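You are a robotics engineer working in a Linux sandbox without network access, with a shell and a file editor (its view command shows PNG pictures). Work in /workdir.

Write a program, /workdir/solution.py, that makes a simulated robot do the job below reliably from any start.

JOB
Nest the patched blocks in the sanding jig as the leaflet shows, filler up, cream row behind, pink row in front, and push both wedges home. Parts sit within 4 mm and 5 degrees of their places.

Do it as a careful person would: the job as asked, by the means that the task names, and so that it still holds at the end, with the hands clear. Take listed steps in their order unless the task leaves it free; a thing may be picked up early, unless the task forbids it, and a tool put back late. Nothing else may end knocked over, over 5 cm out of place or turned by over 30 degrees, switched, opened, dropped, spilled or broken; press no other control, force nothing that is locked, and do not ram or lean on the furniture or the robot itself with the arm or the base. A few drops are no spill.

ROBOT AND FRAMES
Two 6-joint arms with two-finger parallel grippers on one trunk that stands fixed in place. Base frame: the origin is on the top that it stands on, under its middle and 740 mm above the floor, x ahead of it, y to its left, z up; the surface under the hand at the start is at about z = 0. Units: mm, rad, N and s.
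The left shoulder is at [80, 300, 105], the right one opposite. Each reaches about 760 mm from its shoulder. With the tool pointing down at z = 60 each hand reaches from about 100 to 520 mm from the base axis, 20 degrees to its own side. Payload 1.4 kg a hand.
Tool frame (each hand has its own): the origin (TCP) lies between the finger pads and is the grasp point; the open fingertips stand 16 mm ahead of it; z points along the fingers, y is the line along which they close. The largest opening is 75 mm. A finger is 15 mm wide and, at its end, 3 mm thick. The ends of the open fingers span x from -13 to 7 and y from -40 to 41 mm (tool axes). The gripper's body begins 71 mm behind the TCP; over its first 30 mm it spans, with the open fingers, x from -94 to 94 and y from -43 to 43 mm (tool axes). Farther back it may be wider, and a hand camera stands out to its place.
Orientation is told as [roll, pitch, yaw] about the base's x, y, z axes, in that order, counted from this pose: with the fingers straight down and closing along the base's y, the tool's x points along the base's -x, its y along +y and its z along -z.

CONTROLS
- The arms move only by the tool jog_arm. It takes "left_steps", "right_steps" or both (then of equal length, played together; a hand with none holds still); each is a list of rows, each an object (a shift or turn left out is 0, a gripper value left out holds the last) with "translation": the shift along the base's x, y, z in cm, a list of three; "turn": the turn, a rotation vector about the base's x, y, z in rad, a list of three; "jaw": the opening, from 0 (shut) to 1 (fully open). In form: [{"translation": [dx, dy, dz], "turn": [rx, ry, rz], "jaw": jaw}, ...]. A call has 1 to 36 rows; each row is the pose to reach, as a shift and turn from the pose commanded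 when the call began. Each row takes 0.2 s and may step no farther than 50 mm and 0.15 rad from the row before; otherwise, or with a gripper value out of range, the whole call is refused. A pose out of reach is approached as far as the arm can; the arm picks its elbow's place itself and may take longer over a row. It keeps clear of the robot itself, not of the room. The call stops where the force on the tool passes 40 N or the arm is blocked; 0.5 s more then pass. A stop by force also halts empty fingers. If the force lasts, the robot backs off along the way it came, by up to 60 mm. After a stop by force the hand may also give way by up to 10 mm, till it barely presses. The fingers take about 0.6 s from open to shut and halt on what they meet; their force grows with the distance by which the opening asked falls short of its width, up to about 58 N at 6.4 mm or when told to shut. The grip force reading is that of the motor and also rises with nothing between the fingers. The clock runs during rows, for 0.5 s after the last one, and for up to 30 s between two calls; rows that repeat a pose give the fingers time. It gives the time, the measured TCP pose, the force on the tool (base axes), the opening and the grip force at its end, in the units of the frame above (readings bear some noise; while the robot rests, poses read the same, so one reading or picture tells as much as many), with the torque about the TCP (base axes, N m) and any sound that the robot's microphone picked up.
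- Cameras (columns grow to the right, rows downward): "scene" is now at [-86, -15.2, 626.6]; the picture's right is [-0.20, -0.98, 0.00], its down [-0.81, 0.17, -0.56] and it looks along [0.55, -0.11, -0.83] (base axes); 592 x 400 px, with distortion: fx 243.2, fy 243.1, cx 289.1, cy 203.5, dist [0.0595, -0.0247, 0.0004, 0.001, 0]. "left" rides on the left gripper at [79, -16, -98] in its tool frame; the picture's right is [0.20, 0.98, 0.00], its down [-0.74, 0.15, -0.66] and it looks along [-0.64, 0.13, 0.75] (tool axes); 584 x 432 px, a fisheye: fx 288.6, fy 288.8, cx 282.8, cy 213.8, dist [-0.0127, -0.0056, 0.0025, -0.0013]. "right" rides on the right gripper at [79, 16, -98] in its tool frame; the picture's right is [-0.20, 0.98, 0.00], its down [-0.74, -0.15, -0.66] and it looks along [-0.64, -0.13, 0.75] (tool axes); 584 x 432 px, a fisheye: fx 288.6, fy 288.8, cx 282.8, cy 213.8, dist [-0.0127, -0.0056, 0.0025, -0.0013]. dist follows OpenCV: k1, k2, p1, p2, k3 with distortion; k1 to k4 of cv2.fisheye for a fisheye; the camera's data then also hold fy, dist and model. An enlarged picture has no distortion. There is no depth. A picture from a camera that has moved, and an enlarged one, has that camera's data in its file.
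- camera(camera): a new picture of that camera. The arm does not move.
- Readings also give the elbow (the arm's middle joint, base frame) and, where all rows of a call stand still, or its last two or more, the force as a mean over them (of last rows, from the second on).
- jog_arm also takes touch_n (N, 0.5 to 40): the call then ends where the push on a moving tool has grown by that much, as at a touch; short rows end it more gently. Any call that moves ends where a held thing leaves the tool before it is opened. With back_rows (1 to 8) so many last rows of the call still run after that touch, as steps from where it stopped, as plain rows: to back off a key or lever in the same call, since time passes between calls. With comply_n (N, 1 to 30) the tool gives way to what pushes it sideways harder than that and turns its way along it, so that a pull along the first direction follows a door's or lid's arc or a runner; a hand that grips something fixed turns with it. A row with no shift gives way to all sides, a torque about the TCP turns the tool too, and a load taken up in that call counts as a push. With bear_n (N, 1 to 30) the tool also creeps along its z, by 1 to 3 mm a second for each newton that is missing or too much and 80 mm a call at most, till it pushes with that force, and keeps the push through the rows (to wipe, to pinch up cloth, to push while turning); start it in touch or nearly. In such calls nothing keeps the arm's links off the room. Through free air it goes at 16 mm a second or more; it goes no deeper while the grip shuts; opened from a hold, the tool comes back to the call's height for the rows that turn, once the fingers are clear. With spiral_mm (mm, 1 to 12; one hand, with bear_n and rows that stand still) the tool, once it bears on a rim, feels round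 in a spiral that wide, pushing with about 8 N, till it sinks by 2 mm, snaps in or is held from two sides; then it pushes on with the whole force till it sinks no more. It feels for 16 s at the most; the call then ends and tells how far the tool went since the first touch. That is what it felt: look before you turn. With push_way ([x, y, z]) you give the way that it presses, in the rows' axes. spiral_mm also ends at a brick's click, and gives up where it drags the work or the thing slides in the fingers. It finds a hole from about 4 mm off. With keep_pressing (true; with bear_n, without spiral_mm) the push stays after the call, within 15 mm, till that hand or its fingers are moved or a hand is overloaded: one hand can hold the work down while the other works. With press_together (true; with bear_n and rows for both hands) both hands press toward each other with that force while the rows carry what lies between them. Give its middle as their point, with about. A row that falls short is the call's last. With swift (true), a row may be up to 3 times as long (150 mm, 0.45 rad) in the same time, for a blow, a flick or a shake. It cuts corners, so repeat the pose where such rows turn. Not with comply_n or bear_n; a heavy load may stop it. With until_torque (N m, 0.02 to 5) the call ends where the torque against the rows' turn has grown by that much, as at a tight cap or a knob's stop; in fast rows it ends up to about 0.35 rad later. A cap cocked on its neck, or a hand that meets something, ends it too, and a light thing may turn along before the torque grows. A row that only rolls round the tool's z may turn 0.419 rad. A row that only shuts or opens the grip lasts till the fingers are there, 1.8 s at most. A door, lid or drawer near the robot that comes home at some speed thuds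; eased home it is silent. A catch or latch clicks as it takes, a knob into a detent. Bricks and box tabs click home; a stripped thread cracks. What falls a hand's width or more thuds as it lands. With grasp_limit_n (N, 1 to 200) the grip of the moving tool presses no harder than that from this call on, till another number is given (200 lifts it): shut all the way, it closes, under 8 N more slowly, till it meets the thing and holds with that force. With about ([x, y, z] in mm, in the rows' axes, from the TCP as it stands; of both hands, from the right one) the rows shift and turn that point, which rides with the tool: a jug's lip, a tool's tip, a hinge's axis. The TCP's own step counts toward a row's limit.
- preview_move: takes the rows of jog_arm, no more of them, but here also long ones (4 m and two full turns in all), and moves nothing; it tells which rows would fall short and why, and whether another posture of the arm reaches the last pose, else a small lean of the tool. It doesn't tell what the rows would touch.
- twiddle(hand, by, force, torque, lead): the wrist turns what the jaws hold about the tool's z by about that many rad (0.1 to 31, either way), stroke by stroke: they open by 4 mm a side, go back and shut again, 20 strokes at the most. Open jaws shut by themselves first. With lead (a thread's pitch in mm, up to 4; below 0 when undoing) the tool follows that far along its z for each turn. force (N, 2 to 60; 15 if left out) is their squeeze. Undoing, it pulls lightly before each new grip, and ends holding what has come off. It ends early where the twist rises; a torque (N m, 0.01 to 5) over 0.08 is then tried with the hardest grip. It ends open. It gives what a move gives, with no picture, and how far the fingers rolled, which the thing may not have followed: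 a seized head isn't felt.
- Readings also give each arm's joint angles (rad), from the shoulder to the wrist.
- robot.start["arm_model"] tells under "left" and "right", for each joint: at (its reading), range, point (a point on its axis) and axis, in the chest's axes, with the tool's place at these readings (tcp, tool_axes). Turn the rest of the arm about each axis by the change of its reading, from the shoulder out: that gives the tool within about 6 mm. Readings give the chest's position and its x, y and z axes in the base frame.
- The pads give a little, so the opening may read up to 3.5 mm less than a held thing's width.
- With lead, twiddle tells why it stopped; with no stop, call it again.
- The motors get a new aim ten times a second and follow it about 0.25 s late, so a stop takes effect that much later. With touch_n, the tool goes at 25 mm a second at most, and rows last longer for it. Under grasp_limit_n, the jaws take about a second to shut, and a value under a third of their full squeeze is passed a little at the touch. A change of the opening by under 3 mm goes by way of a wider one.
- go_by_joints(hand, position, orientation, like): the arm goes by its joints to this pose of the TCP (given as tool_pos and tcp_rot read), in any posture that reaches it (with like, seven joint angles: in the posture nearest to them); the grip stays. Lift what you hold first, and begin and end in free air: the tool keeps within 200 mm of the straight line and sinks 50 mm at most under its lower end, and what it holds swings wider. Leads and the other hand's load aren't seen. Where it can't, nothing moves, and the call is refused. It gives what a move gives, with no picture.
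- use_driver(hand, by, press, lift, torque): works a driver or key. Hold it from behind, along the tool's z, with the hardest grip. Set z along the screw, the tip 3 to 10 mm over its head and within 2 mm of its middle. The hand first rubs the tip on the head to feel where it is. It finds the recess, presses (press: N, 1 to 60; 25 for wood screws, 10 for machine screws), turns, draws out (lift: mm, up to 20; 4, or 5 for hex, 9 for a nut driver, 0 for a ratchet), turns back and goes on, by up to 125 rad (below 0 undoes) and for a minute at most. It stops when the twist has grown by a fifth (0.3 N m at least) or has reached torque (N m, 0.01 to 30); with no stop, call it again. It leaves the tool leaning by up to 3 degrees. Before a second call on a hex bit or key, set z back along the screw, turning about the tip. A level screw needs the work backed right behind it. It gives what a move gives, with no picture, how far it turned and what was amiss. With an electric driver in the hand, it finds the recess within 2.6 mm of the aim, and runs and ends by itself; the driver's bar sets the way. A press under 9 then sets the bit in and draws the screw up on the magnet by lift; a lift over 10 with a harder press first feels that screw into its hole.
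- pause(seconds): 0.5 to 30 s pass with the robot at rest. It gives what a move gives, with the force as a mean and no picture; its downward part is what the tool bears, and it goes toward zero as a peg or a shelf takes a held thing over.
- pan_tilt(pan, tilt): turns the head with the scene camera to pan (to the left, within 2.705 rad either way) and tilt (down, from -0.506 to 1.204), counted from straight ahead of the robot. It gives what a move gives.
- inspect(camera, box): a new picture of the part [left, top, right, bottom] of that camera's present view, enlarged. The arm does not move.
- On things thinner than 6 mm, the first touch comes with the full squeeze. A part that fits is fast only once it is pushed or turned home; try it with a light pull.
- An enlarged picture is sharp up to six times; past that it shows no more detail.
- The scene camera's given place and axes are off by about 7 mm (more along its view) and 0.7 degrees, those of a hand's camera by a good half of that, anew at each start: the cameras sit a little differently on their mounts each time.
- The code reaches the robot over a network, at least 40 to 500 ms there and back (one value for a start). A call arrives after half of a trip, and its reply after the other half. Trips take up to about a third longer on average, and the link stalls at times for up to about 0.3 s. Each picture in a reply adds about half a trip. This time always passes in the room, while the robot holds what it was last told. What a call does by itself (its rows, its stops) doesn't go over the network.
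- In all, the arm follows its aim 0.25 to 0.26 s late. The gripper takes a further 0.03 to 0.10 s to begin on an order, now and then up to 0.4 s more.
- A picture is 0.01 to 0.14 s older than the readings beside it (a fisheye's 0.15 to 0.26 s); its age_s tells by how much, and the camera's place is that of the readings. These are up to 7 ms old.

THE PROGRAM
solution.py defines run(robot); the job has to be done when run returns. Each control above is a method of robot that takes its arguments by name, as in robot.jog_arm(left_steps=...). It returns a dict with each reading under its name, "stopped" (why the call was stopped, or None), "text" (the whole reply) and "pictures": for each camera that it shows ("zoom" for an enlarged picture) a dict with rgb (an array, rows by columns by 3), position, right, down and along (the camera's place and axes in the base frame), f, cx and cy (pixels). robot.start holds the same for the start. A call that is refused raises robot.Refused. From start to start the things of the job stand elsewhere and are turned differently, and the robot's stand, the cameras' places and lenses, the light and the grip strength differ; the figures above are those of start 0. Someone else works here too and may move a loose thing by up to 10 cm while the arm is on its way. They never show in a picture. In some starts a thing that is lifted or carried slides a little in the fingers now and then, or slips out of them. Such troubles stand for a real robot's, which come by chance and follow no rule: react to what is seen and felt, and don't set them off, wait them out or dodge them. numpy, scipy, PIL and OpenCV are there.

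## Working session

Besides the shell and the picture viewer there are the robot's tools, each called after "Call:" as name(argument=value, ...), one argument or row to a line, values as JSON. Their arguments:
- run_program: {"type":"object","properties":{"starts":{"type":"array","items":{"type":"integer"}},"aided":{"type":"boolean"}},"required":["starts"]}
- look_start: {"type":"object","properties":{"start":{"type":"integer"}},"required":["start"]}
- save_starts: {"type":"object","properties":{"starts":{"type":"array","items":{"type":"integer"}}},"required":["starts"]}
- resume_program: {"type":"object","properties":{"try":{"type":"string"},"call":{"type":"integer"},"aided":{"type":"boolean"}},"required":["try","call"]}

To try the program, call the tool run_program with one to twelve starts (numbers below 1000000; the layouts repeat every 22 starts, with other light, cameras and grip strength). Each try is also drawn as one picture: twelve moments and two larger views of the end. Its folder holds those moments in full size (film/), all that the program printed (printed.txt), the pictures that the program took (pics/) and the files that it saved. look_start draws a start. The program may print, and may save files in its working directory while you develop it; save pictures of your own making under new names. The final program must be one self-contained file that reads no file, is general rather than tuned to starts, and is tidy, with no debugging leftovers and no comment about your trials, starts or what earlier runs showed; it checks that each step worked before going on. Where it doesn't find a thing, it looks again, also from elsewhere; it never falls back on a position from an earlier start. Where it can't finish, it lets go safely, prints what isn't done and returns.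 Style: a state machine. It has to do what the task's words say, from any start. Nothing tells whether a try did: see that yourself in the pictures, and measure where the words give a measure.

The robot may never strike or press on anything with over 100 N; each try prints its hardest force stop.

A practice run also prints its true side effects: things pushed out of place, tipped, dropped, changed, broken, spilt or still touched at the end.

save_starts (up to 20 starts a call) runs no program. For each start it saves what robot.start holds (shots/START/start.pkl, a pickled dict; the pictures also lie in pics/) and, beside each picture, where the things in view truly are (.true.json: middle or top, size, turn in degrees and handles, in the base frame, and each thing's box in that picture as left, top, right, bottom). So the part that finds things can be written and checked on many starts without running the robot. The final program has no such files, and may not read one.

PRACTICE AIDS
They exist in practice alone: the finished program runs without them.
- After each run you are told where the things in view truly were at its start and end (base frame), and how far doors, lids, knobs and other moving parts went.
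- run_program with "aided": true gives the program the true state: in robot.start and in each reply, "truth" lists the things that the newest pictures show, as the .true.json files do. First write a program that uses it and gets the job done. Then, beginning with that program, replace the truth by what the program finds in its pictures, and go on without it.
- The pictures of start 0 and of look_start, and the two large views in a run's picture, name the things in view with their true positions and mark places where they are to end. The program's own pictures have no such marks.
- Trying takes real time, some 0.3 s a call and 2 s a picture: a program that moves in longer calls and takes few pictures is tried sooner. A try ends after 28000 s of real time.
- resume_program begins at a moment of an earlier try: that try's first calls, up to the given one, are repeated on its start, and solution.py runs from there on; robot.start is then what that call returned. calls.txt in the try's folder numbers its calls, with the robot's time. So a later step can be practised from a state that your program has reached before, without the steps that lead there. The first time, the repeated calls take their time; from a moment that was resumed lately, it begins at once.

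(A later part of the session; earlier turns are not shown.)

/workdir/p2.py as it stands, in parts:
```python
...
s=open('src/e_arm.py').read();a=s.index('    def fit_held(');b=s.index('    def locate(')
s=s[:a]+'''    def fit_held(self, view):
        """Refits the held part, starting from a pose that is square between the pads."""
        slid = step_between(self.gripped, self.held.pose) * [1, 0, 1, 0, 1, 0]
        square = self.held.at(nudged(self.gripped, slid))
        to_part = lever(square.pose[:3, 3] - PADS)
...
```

View /workdir/v/last032.png

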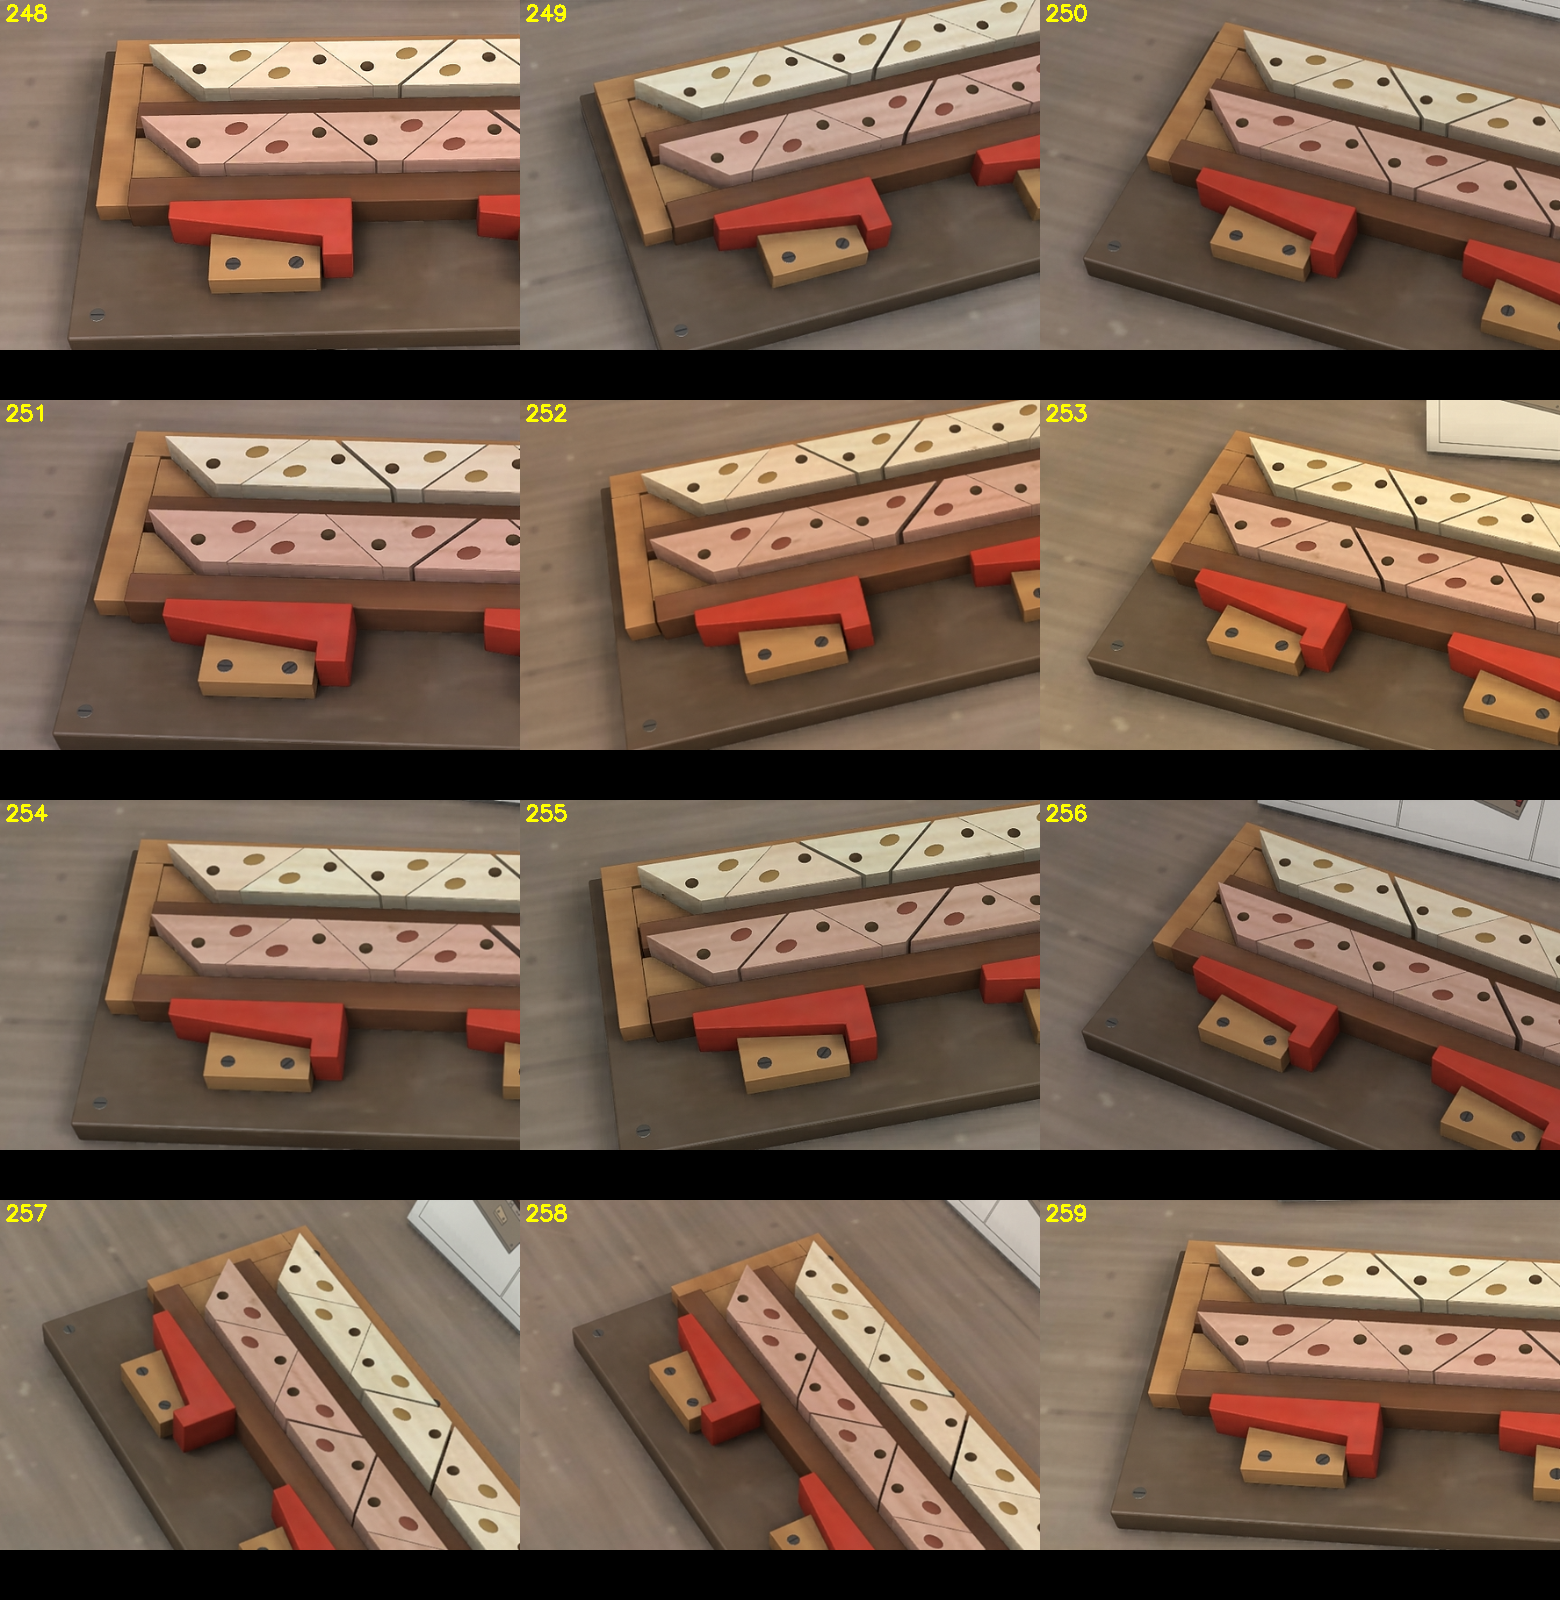

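View /workdir/v/last033.png

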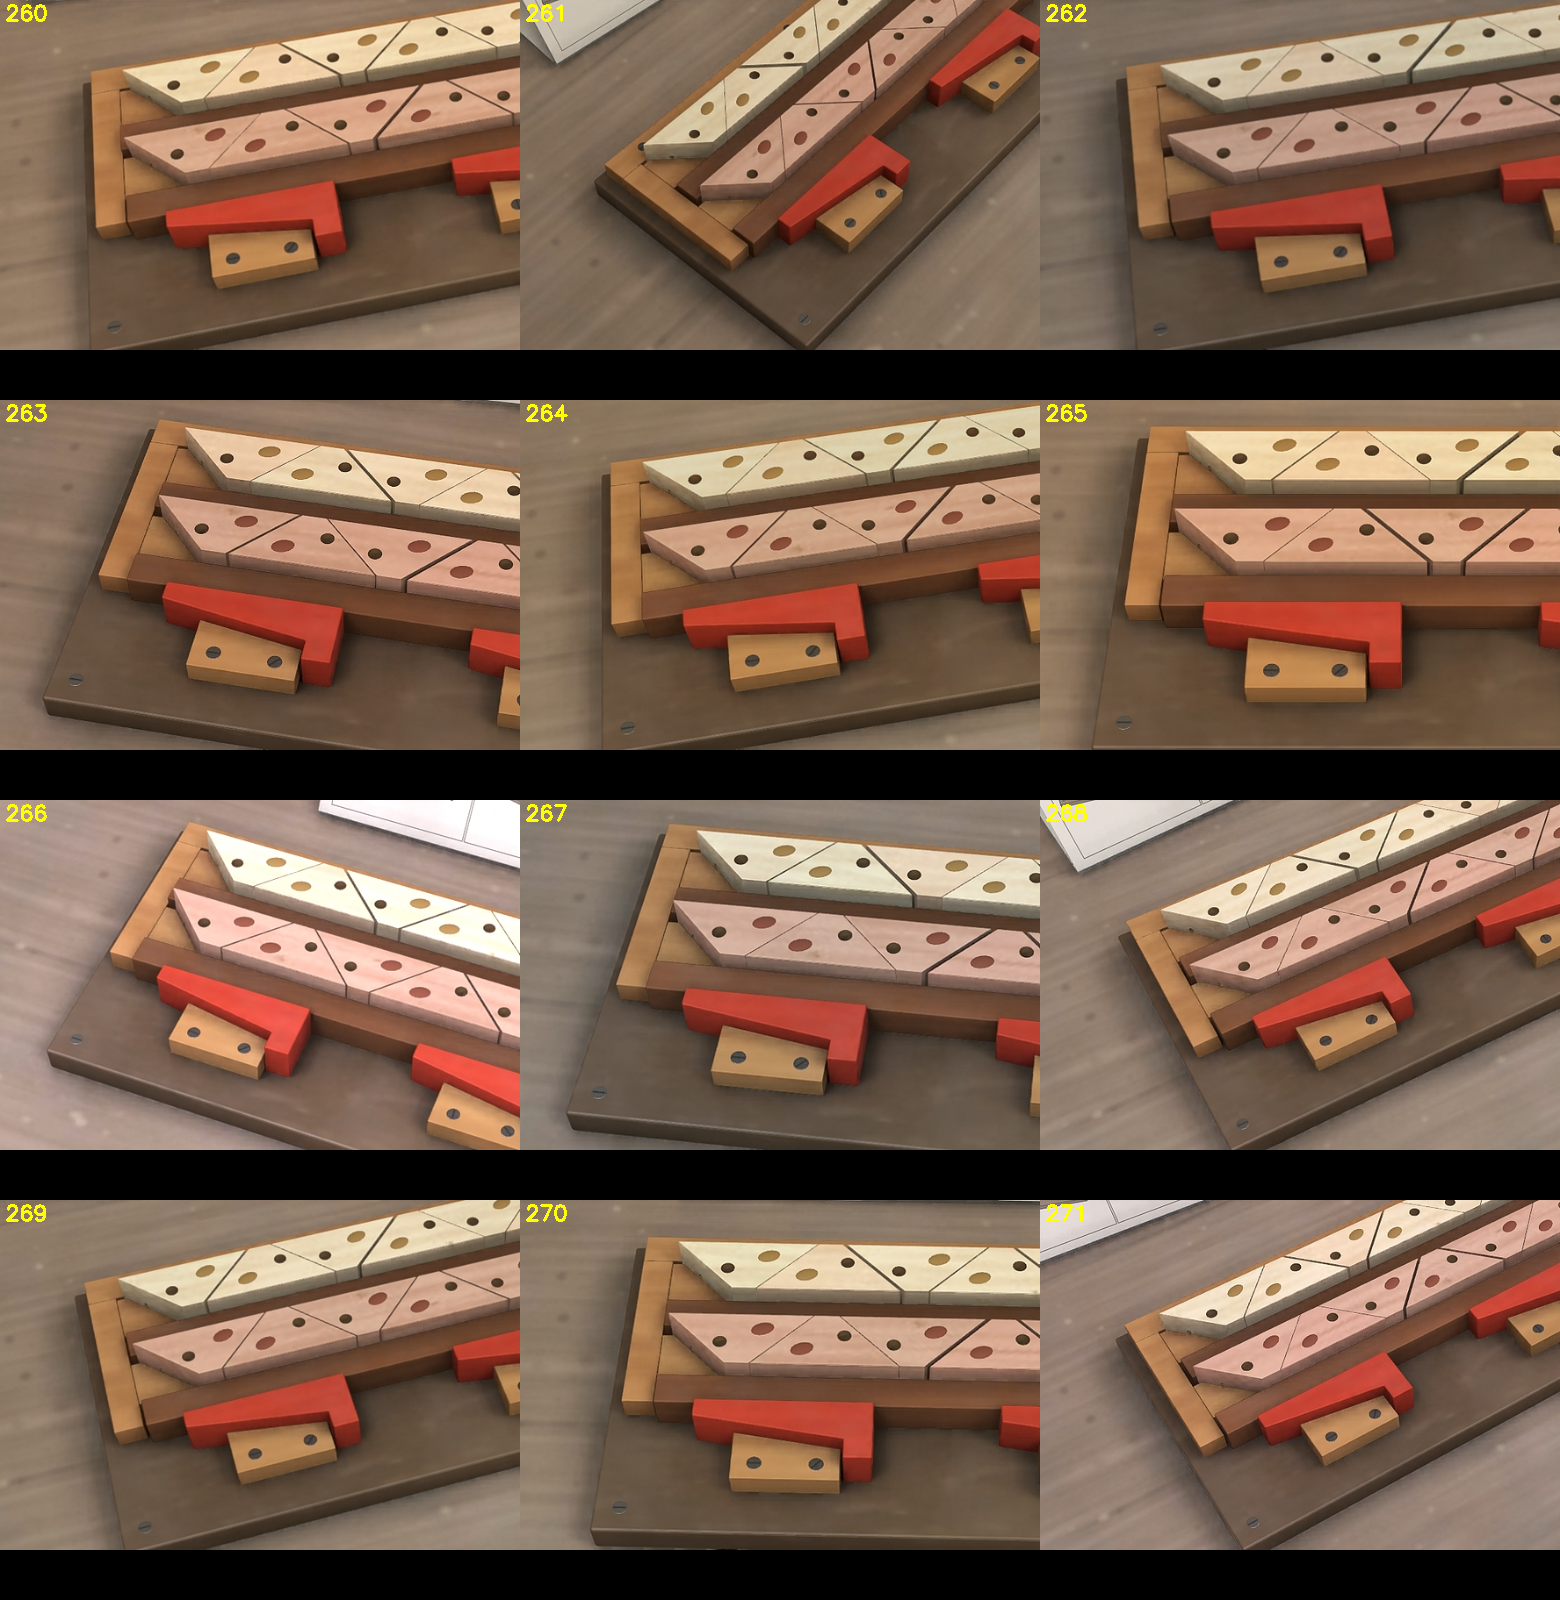

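```bash
cd /workdir && cat > t_last2.py <<'E'
import glob,cv2,numpy as np
ims=[]
for d in sorted(glob.glob('runs/03[23]_start*')):
    f=sorted(glob.glob(d+'/pics/*zoom*.png'),key=lambda s:int(s.split('/')[-1].split('_')[0]))
    c=cv2.resize(cv2.imread(f[-2]),(400,270),interpolation=cv2.INTER_AREA)
    cv2.putText(c,d[-3:],(5,20),0,.7,(0,255,255),2);ims.append(c)
cv2.imwrite('v/a.png',np.vstack([np.hstack(ims[i:i+4]) for i in range(0,len(ims),4)]))
E
python3 t_last2.py; cmp solution.py old/final_032.py && cmp solution.py runs/033_start271/solution.py && echo same; grep -nE "^(import|from) " solution.py; grep -nE "\bopen\(|pickle|imwrite|imread|truth|TODO|debug|trace|print\(|trial|time\.sleep" solution.py; grep -niE "\bstarts?\b" solution.py; sed -n 1,30p solution.py; tail -60 solution.py
```

```text
same
16:import re
17:from contextlib import suppress
18:from copy import copy
19:from functools import cache, cached_property
20:from itertools import product
22:import cv2
23:import numpy as np
24:from scipy.optimize import linear_sum_assignment
25:from scipy.spatial import ConvexHull
26:from scipy.spatial.transform import Rotation
565:    def trace(self, points, tangents):
604:        pixels, normals, counts = self.trace(points, tangents)
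623:    pixels, normals, counts = view.trace(points, tangents)
678:    """Of many trial steps of the things about a point, those that lay most edges on contrast."""
683:    pixels, normals, counts = view.trace(points[some], tangents[some])
841:def refit(views, thing, others, covariance=LYING, trials=NEAR_BY, count=2, blur=1):
846:            for step in best_steps(view, [thing], others, thing.pose[:3, 3], trials, count, blur):
851:        trial = thing.at(pose)
852:        fit_thing(views, trial, others, covariance, (5, 3, 2, 2) if blur < 2 or not fits else (9, 7, 5, 3, 2, 2))
853:        fits.append((trial, *agreement(views, [trial], others)))
889:    def moved(scale, trials, count, blur):
890:        steps = best_steps(view, things, others, view.pose[:3, 3], draws(scale * covariance, trials), count, blur)
1113:        trials = np.pad(lattice(*[np.arange(-12, 12.1, 1.5)] * 3), ((0, 0), (0, 3)))
1115:        for step in best_steps(views[0], fingers[0], [], np.zeros(3), trials, 3, outline_only=True):
1268:            trials = lattice(np.arange(-60, 61, 5), np.arange(-50, 51, 5), [0], [0], [0], np.arange(-14, 15) * DEG)
1269:            trials[:, :2] = trials[:, :2] @ self.jig.pose[:2, :2].T
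1270:            step = best_steps(whole, [leaflet], [], leaflet.pose[:3, 3], trials, blur=1)[0]
1362:        trial, share, shown = refit(own, part, self.things(but=part))
1365:        found = bool(share > 0.6 and self.jig.gap(apply(trial.pose, trial.shape.rim) + [0, 0, 2]).min() > -1.8)
1367:            part.pose = trial.pose
2157:        print(f"trouble: {trouble}")
2534:        print("not done: " + ", ".join(left) if left else "done: all parts sit in their places")
229:            start = faces[:, :3] @ eye + faces[:, 3] + 0.2
230:            drop = start - (points @ faces[:, :3].T + faces[:, 3] + 0.2)
231:            cross = start / np.where(np.abs(drop) < 1e-9, 1e-9, drop)
670:    start = views[0].pose
671:    pose, left = refine(start, start if prior is None else prior, covariance, equations, reaches)
843:    def starts():
850:    for pose in starts():
950:        self.arms = [Arm(self, name, robot.start) for name in SIDES]
977:    def __init__(self, rig, name, start):
979:        self.note(start)
1034:    def rows_along(self, start, path, pace):
1036:        poses = [start] + [self.reading_for(tool) for tool in path]
1073:        start, end = rows[int(told[1]) - 1], rows[int(told[1])]
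1074:        way, ahead = (end - start)[:3, 3], (end - self.reading)[:3, 3]
1636:def route(arm, start, goal, opening, obstacles, held=None, radii=RADII, margin=5):
1646:    a, b = tuple(polar(arm.side, start)), tuple(polar(arm.side, goal))
1749:    def starts(self, pose, bearing):
1751:        point, outward, starts = apply(pose, self.point), pose[:3, :3] @ self.normal, []
1758:                starts.append(shift(*(point - front + self.gap * outward)[:2]) @ tool)
1759:        return np.reshape(starts, (-1, 4, 4))
2039:        starts = contact.starts(part.pose, polar(arm.side, part.pose @ DOWN)[0])
2040:        ends = shift(*(length + contact.gap) * (part.pose[:3, :3] @ way)) @ starts
2041:        usable = (np.minimum(arm.room(starts), arm.room(ends)) > 0.026) & (mishaps(arm.shunned, starts, 150) < 2)
2043:        pairs = (pair for pair in zip(starts[usable], ends[usable]) if is_clear(arm, pair, 0, obstacles, 2))
2044:        for (start, end), _ in zip(pairs, range(5)):
2045:            hover = above(arm, start, 35)
2046:            down = line(hover, raised(start, 20), 10) + line(raised(start, 20), start, 10)
2047:            if is_clear(arm, down + line(start, end, 15), 0, obstacles, 2) and is_clear(
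2049:                stroke = Stroke(arm, part, [hover, contact.pressed(start), contact.pressed(end)])
2423:        start, end = (drawn_in(arm, tool) for tool in move.tools()[1:])
2425:        arm.move([[raised(start, 30)], [start]], pace=0.3, touch_n=TOUCH)
2426:        arm.move([line(start, end, 3)], pace=0.2, touch_n=DRAW)
2433:        start, end = move.tools()[1:]
2434:        if any(apart(part.pose, move.part.pose)[0] < apart(start, end)[0] / 5 for part in self.scene.parts):
2435:            self.note_trouble(f"the {NAMES[move.part.kind]} didn't follow the fingers", move.arm, start)
2477:        """Lifts the hands clear, sets down what is held, and starts over from a fresh look."""
"""Nests the patched blocks in the sanding jig and pushes both wedges home.

The leaflet's order is kept: middle bar, cream row, pink row, front bar, wedges. Things are found by fitting the
edges of their known shapes to the pictures. The same fits show where the soft arms really are and how a part sits
in the fingers. The state machine, Job, stands at the end of the file:

    calibrate > survey > train > search > choose > ... > choose > review > report

    to lay a part in the jig        approach > grasp > carry > seat > adjust > release > (press) > verify
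    to move or right a loose part   approach > grasp > carry > set_down > release > verify, or ... > tip_over
    to draw a part within reach     slide > follow
    to push a bar or a wedge home   push > (unjam) > (inspect)
    after a step that failed        recover > (shed) > survey; in the end let_go > report
"""

import re
from contextlib import suppress
from copy import copy
from functools import cache, cached_property
from itertools import product

import cv2
import numpy as np
from scipy.optimize import linear_sum_assignment
from scipy.spatial import ConvexHull
from scipy.spatial.transform import Rotation

DEG = np.pi / 180


            if arm.held and arm.opening < 8:
                self.scene.lose(arm)
            if not arm.held and 3 < arm.opening < WIDEST - 20 and self.move and arm is self.move.arm:
                arm.relax(arm.opening + 6)
            if arm.tool[2, 3] < 85:
                arm.move([[raised(arm.tool, 15)], [above(arm, arm.tool, 40)]], pace=0.4)
            if leg := self.planner.sidestep(arm):
                arm.move([leg], pace=0.4)
            if arm.held:
                return self.unload
        return self.survey if all(arm.mount is not None for arm in self.rig.arms) else self.calibrate

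    def unload(self):
        """Finds a spot for the held part, from higher up if need be; failing that, lays it down where it is."""
        arm = self.move.arm
        for lift in (0, 40):
            if lift:
                arm.move([[above(arm, arm.tool, lift)]], pace=0.4)
            if move := self.planner.unloading(self.move):
                self.move = move
                return self.shed if arm.askew or not self.holds(arm) else self.carry
        self.lay_down(arm)
        raise Trouble(f"there was no free spot for the {NAMES[self.move.part.kind]}")

    def shed(self):
        """Lowers a part that hangs askew in the fingers till it rests on the table."""
        move, arm = self.move, self.move.arm
        hover, tool = move.way_down()
        self.travel(arm, above(arm, hover, 35))
        arm.move([[hover], [tool]], pace=0.3, touch_n=TOUCH)
        self.scene.lose(arm)
        arm.relax(move.release + 8)
        arm.go([[above(arm, arm.tool, 50)]], pace=0.3)
        return self.survey

    def review(self):
        self.inspect()
        scene = self.scene
        self.pushed -= {place for place in WEDGES if not scene.is_home(place)}
        if self.places_left() and not self.is_spent():
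            self.troubles += 1
            return self.search
        return self.report

    def let_go(self):
        """Lays down what is still held and lifts the hands."""
        for arm in self.rig.arms:
            with suppress(Trouble):
                if arm.held:
                    self.lay_down(arm)
                arm.move([[above(arm, arm.tool, max(0, 100 - arm.tool[2, 3]))]], pace=0.4)
        return self.report

    def report(self):
        left = [place.name for place in PLACES if not self.scene.is_home(place)]
        print("not done: " + ", ".join(left) if left else "done: all parts sit in their places")


def run(robot):
    Job(robot).run()
```

View /workdir/v/a.png

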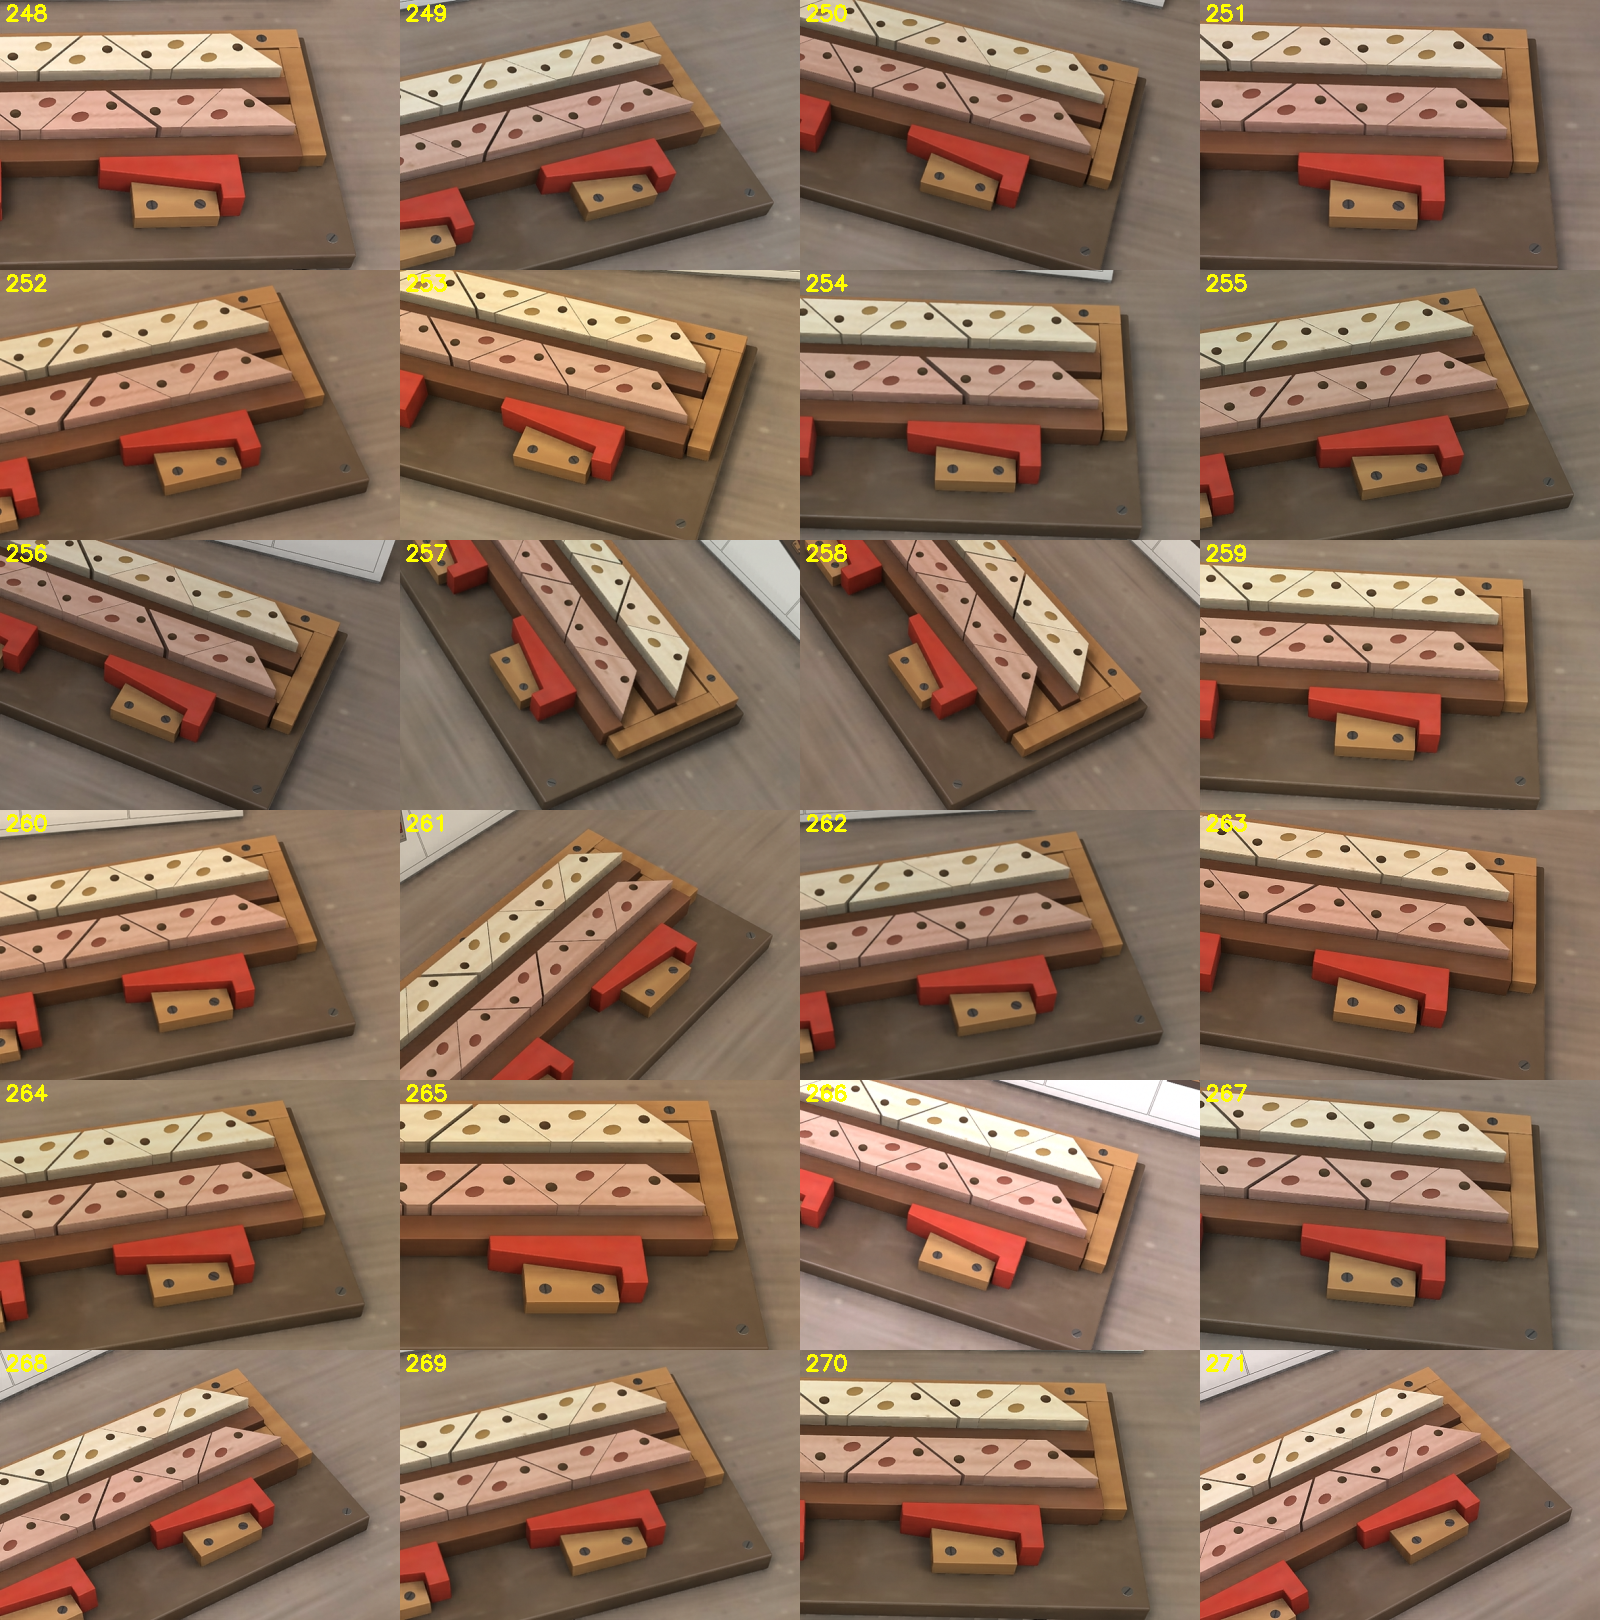

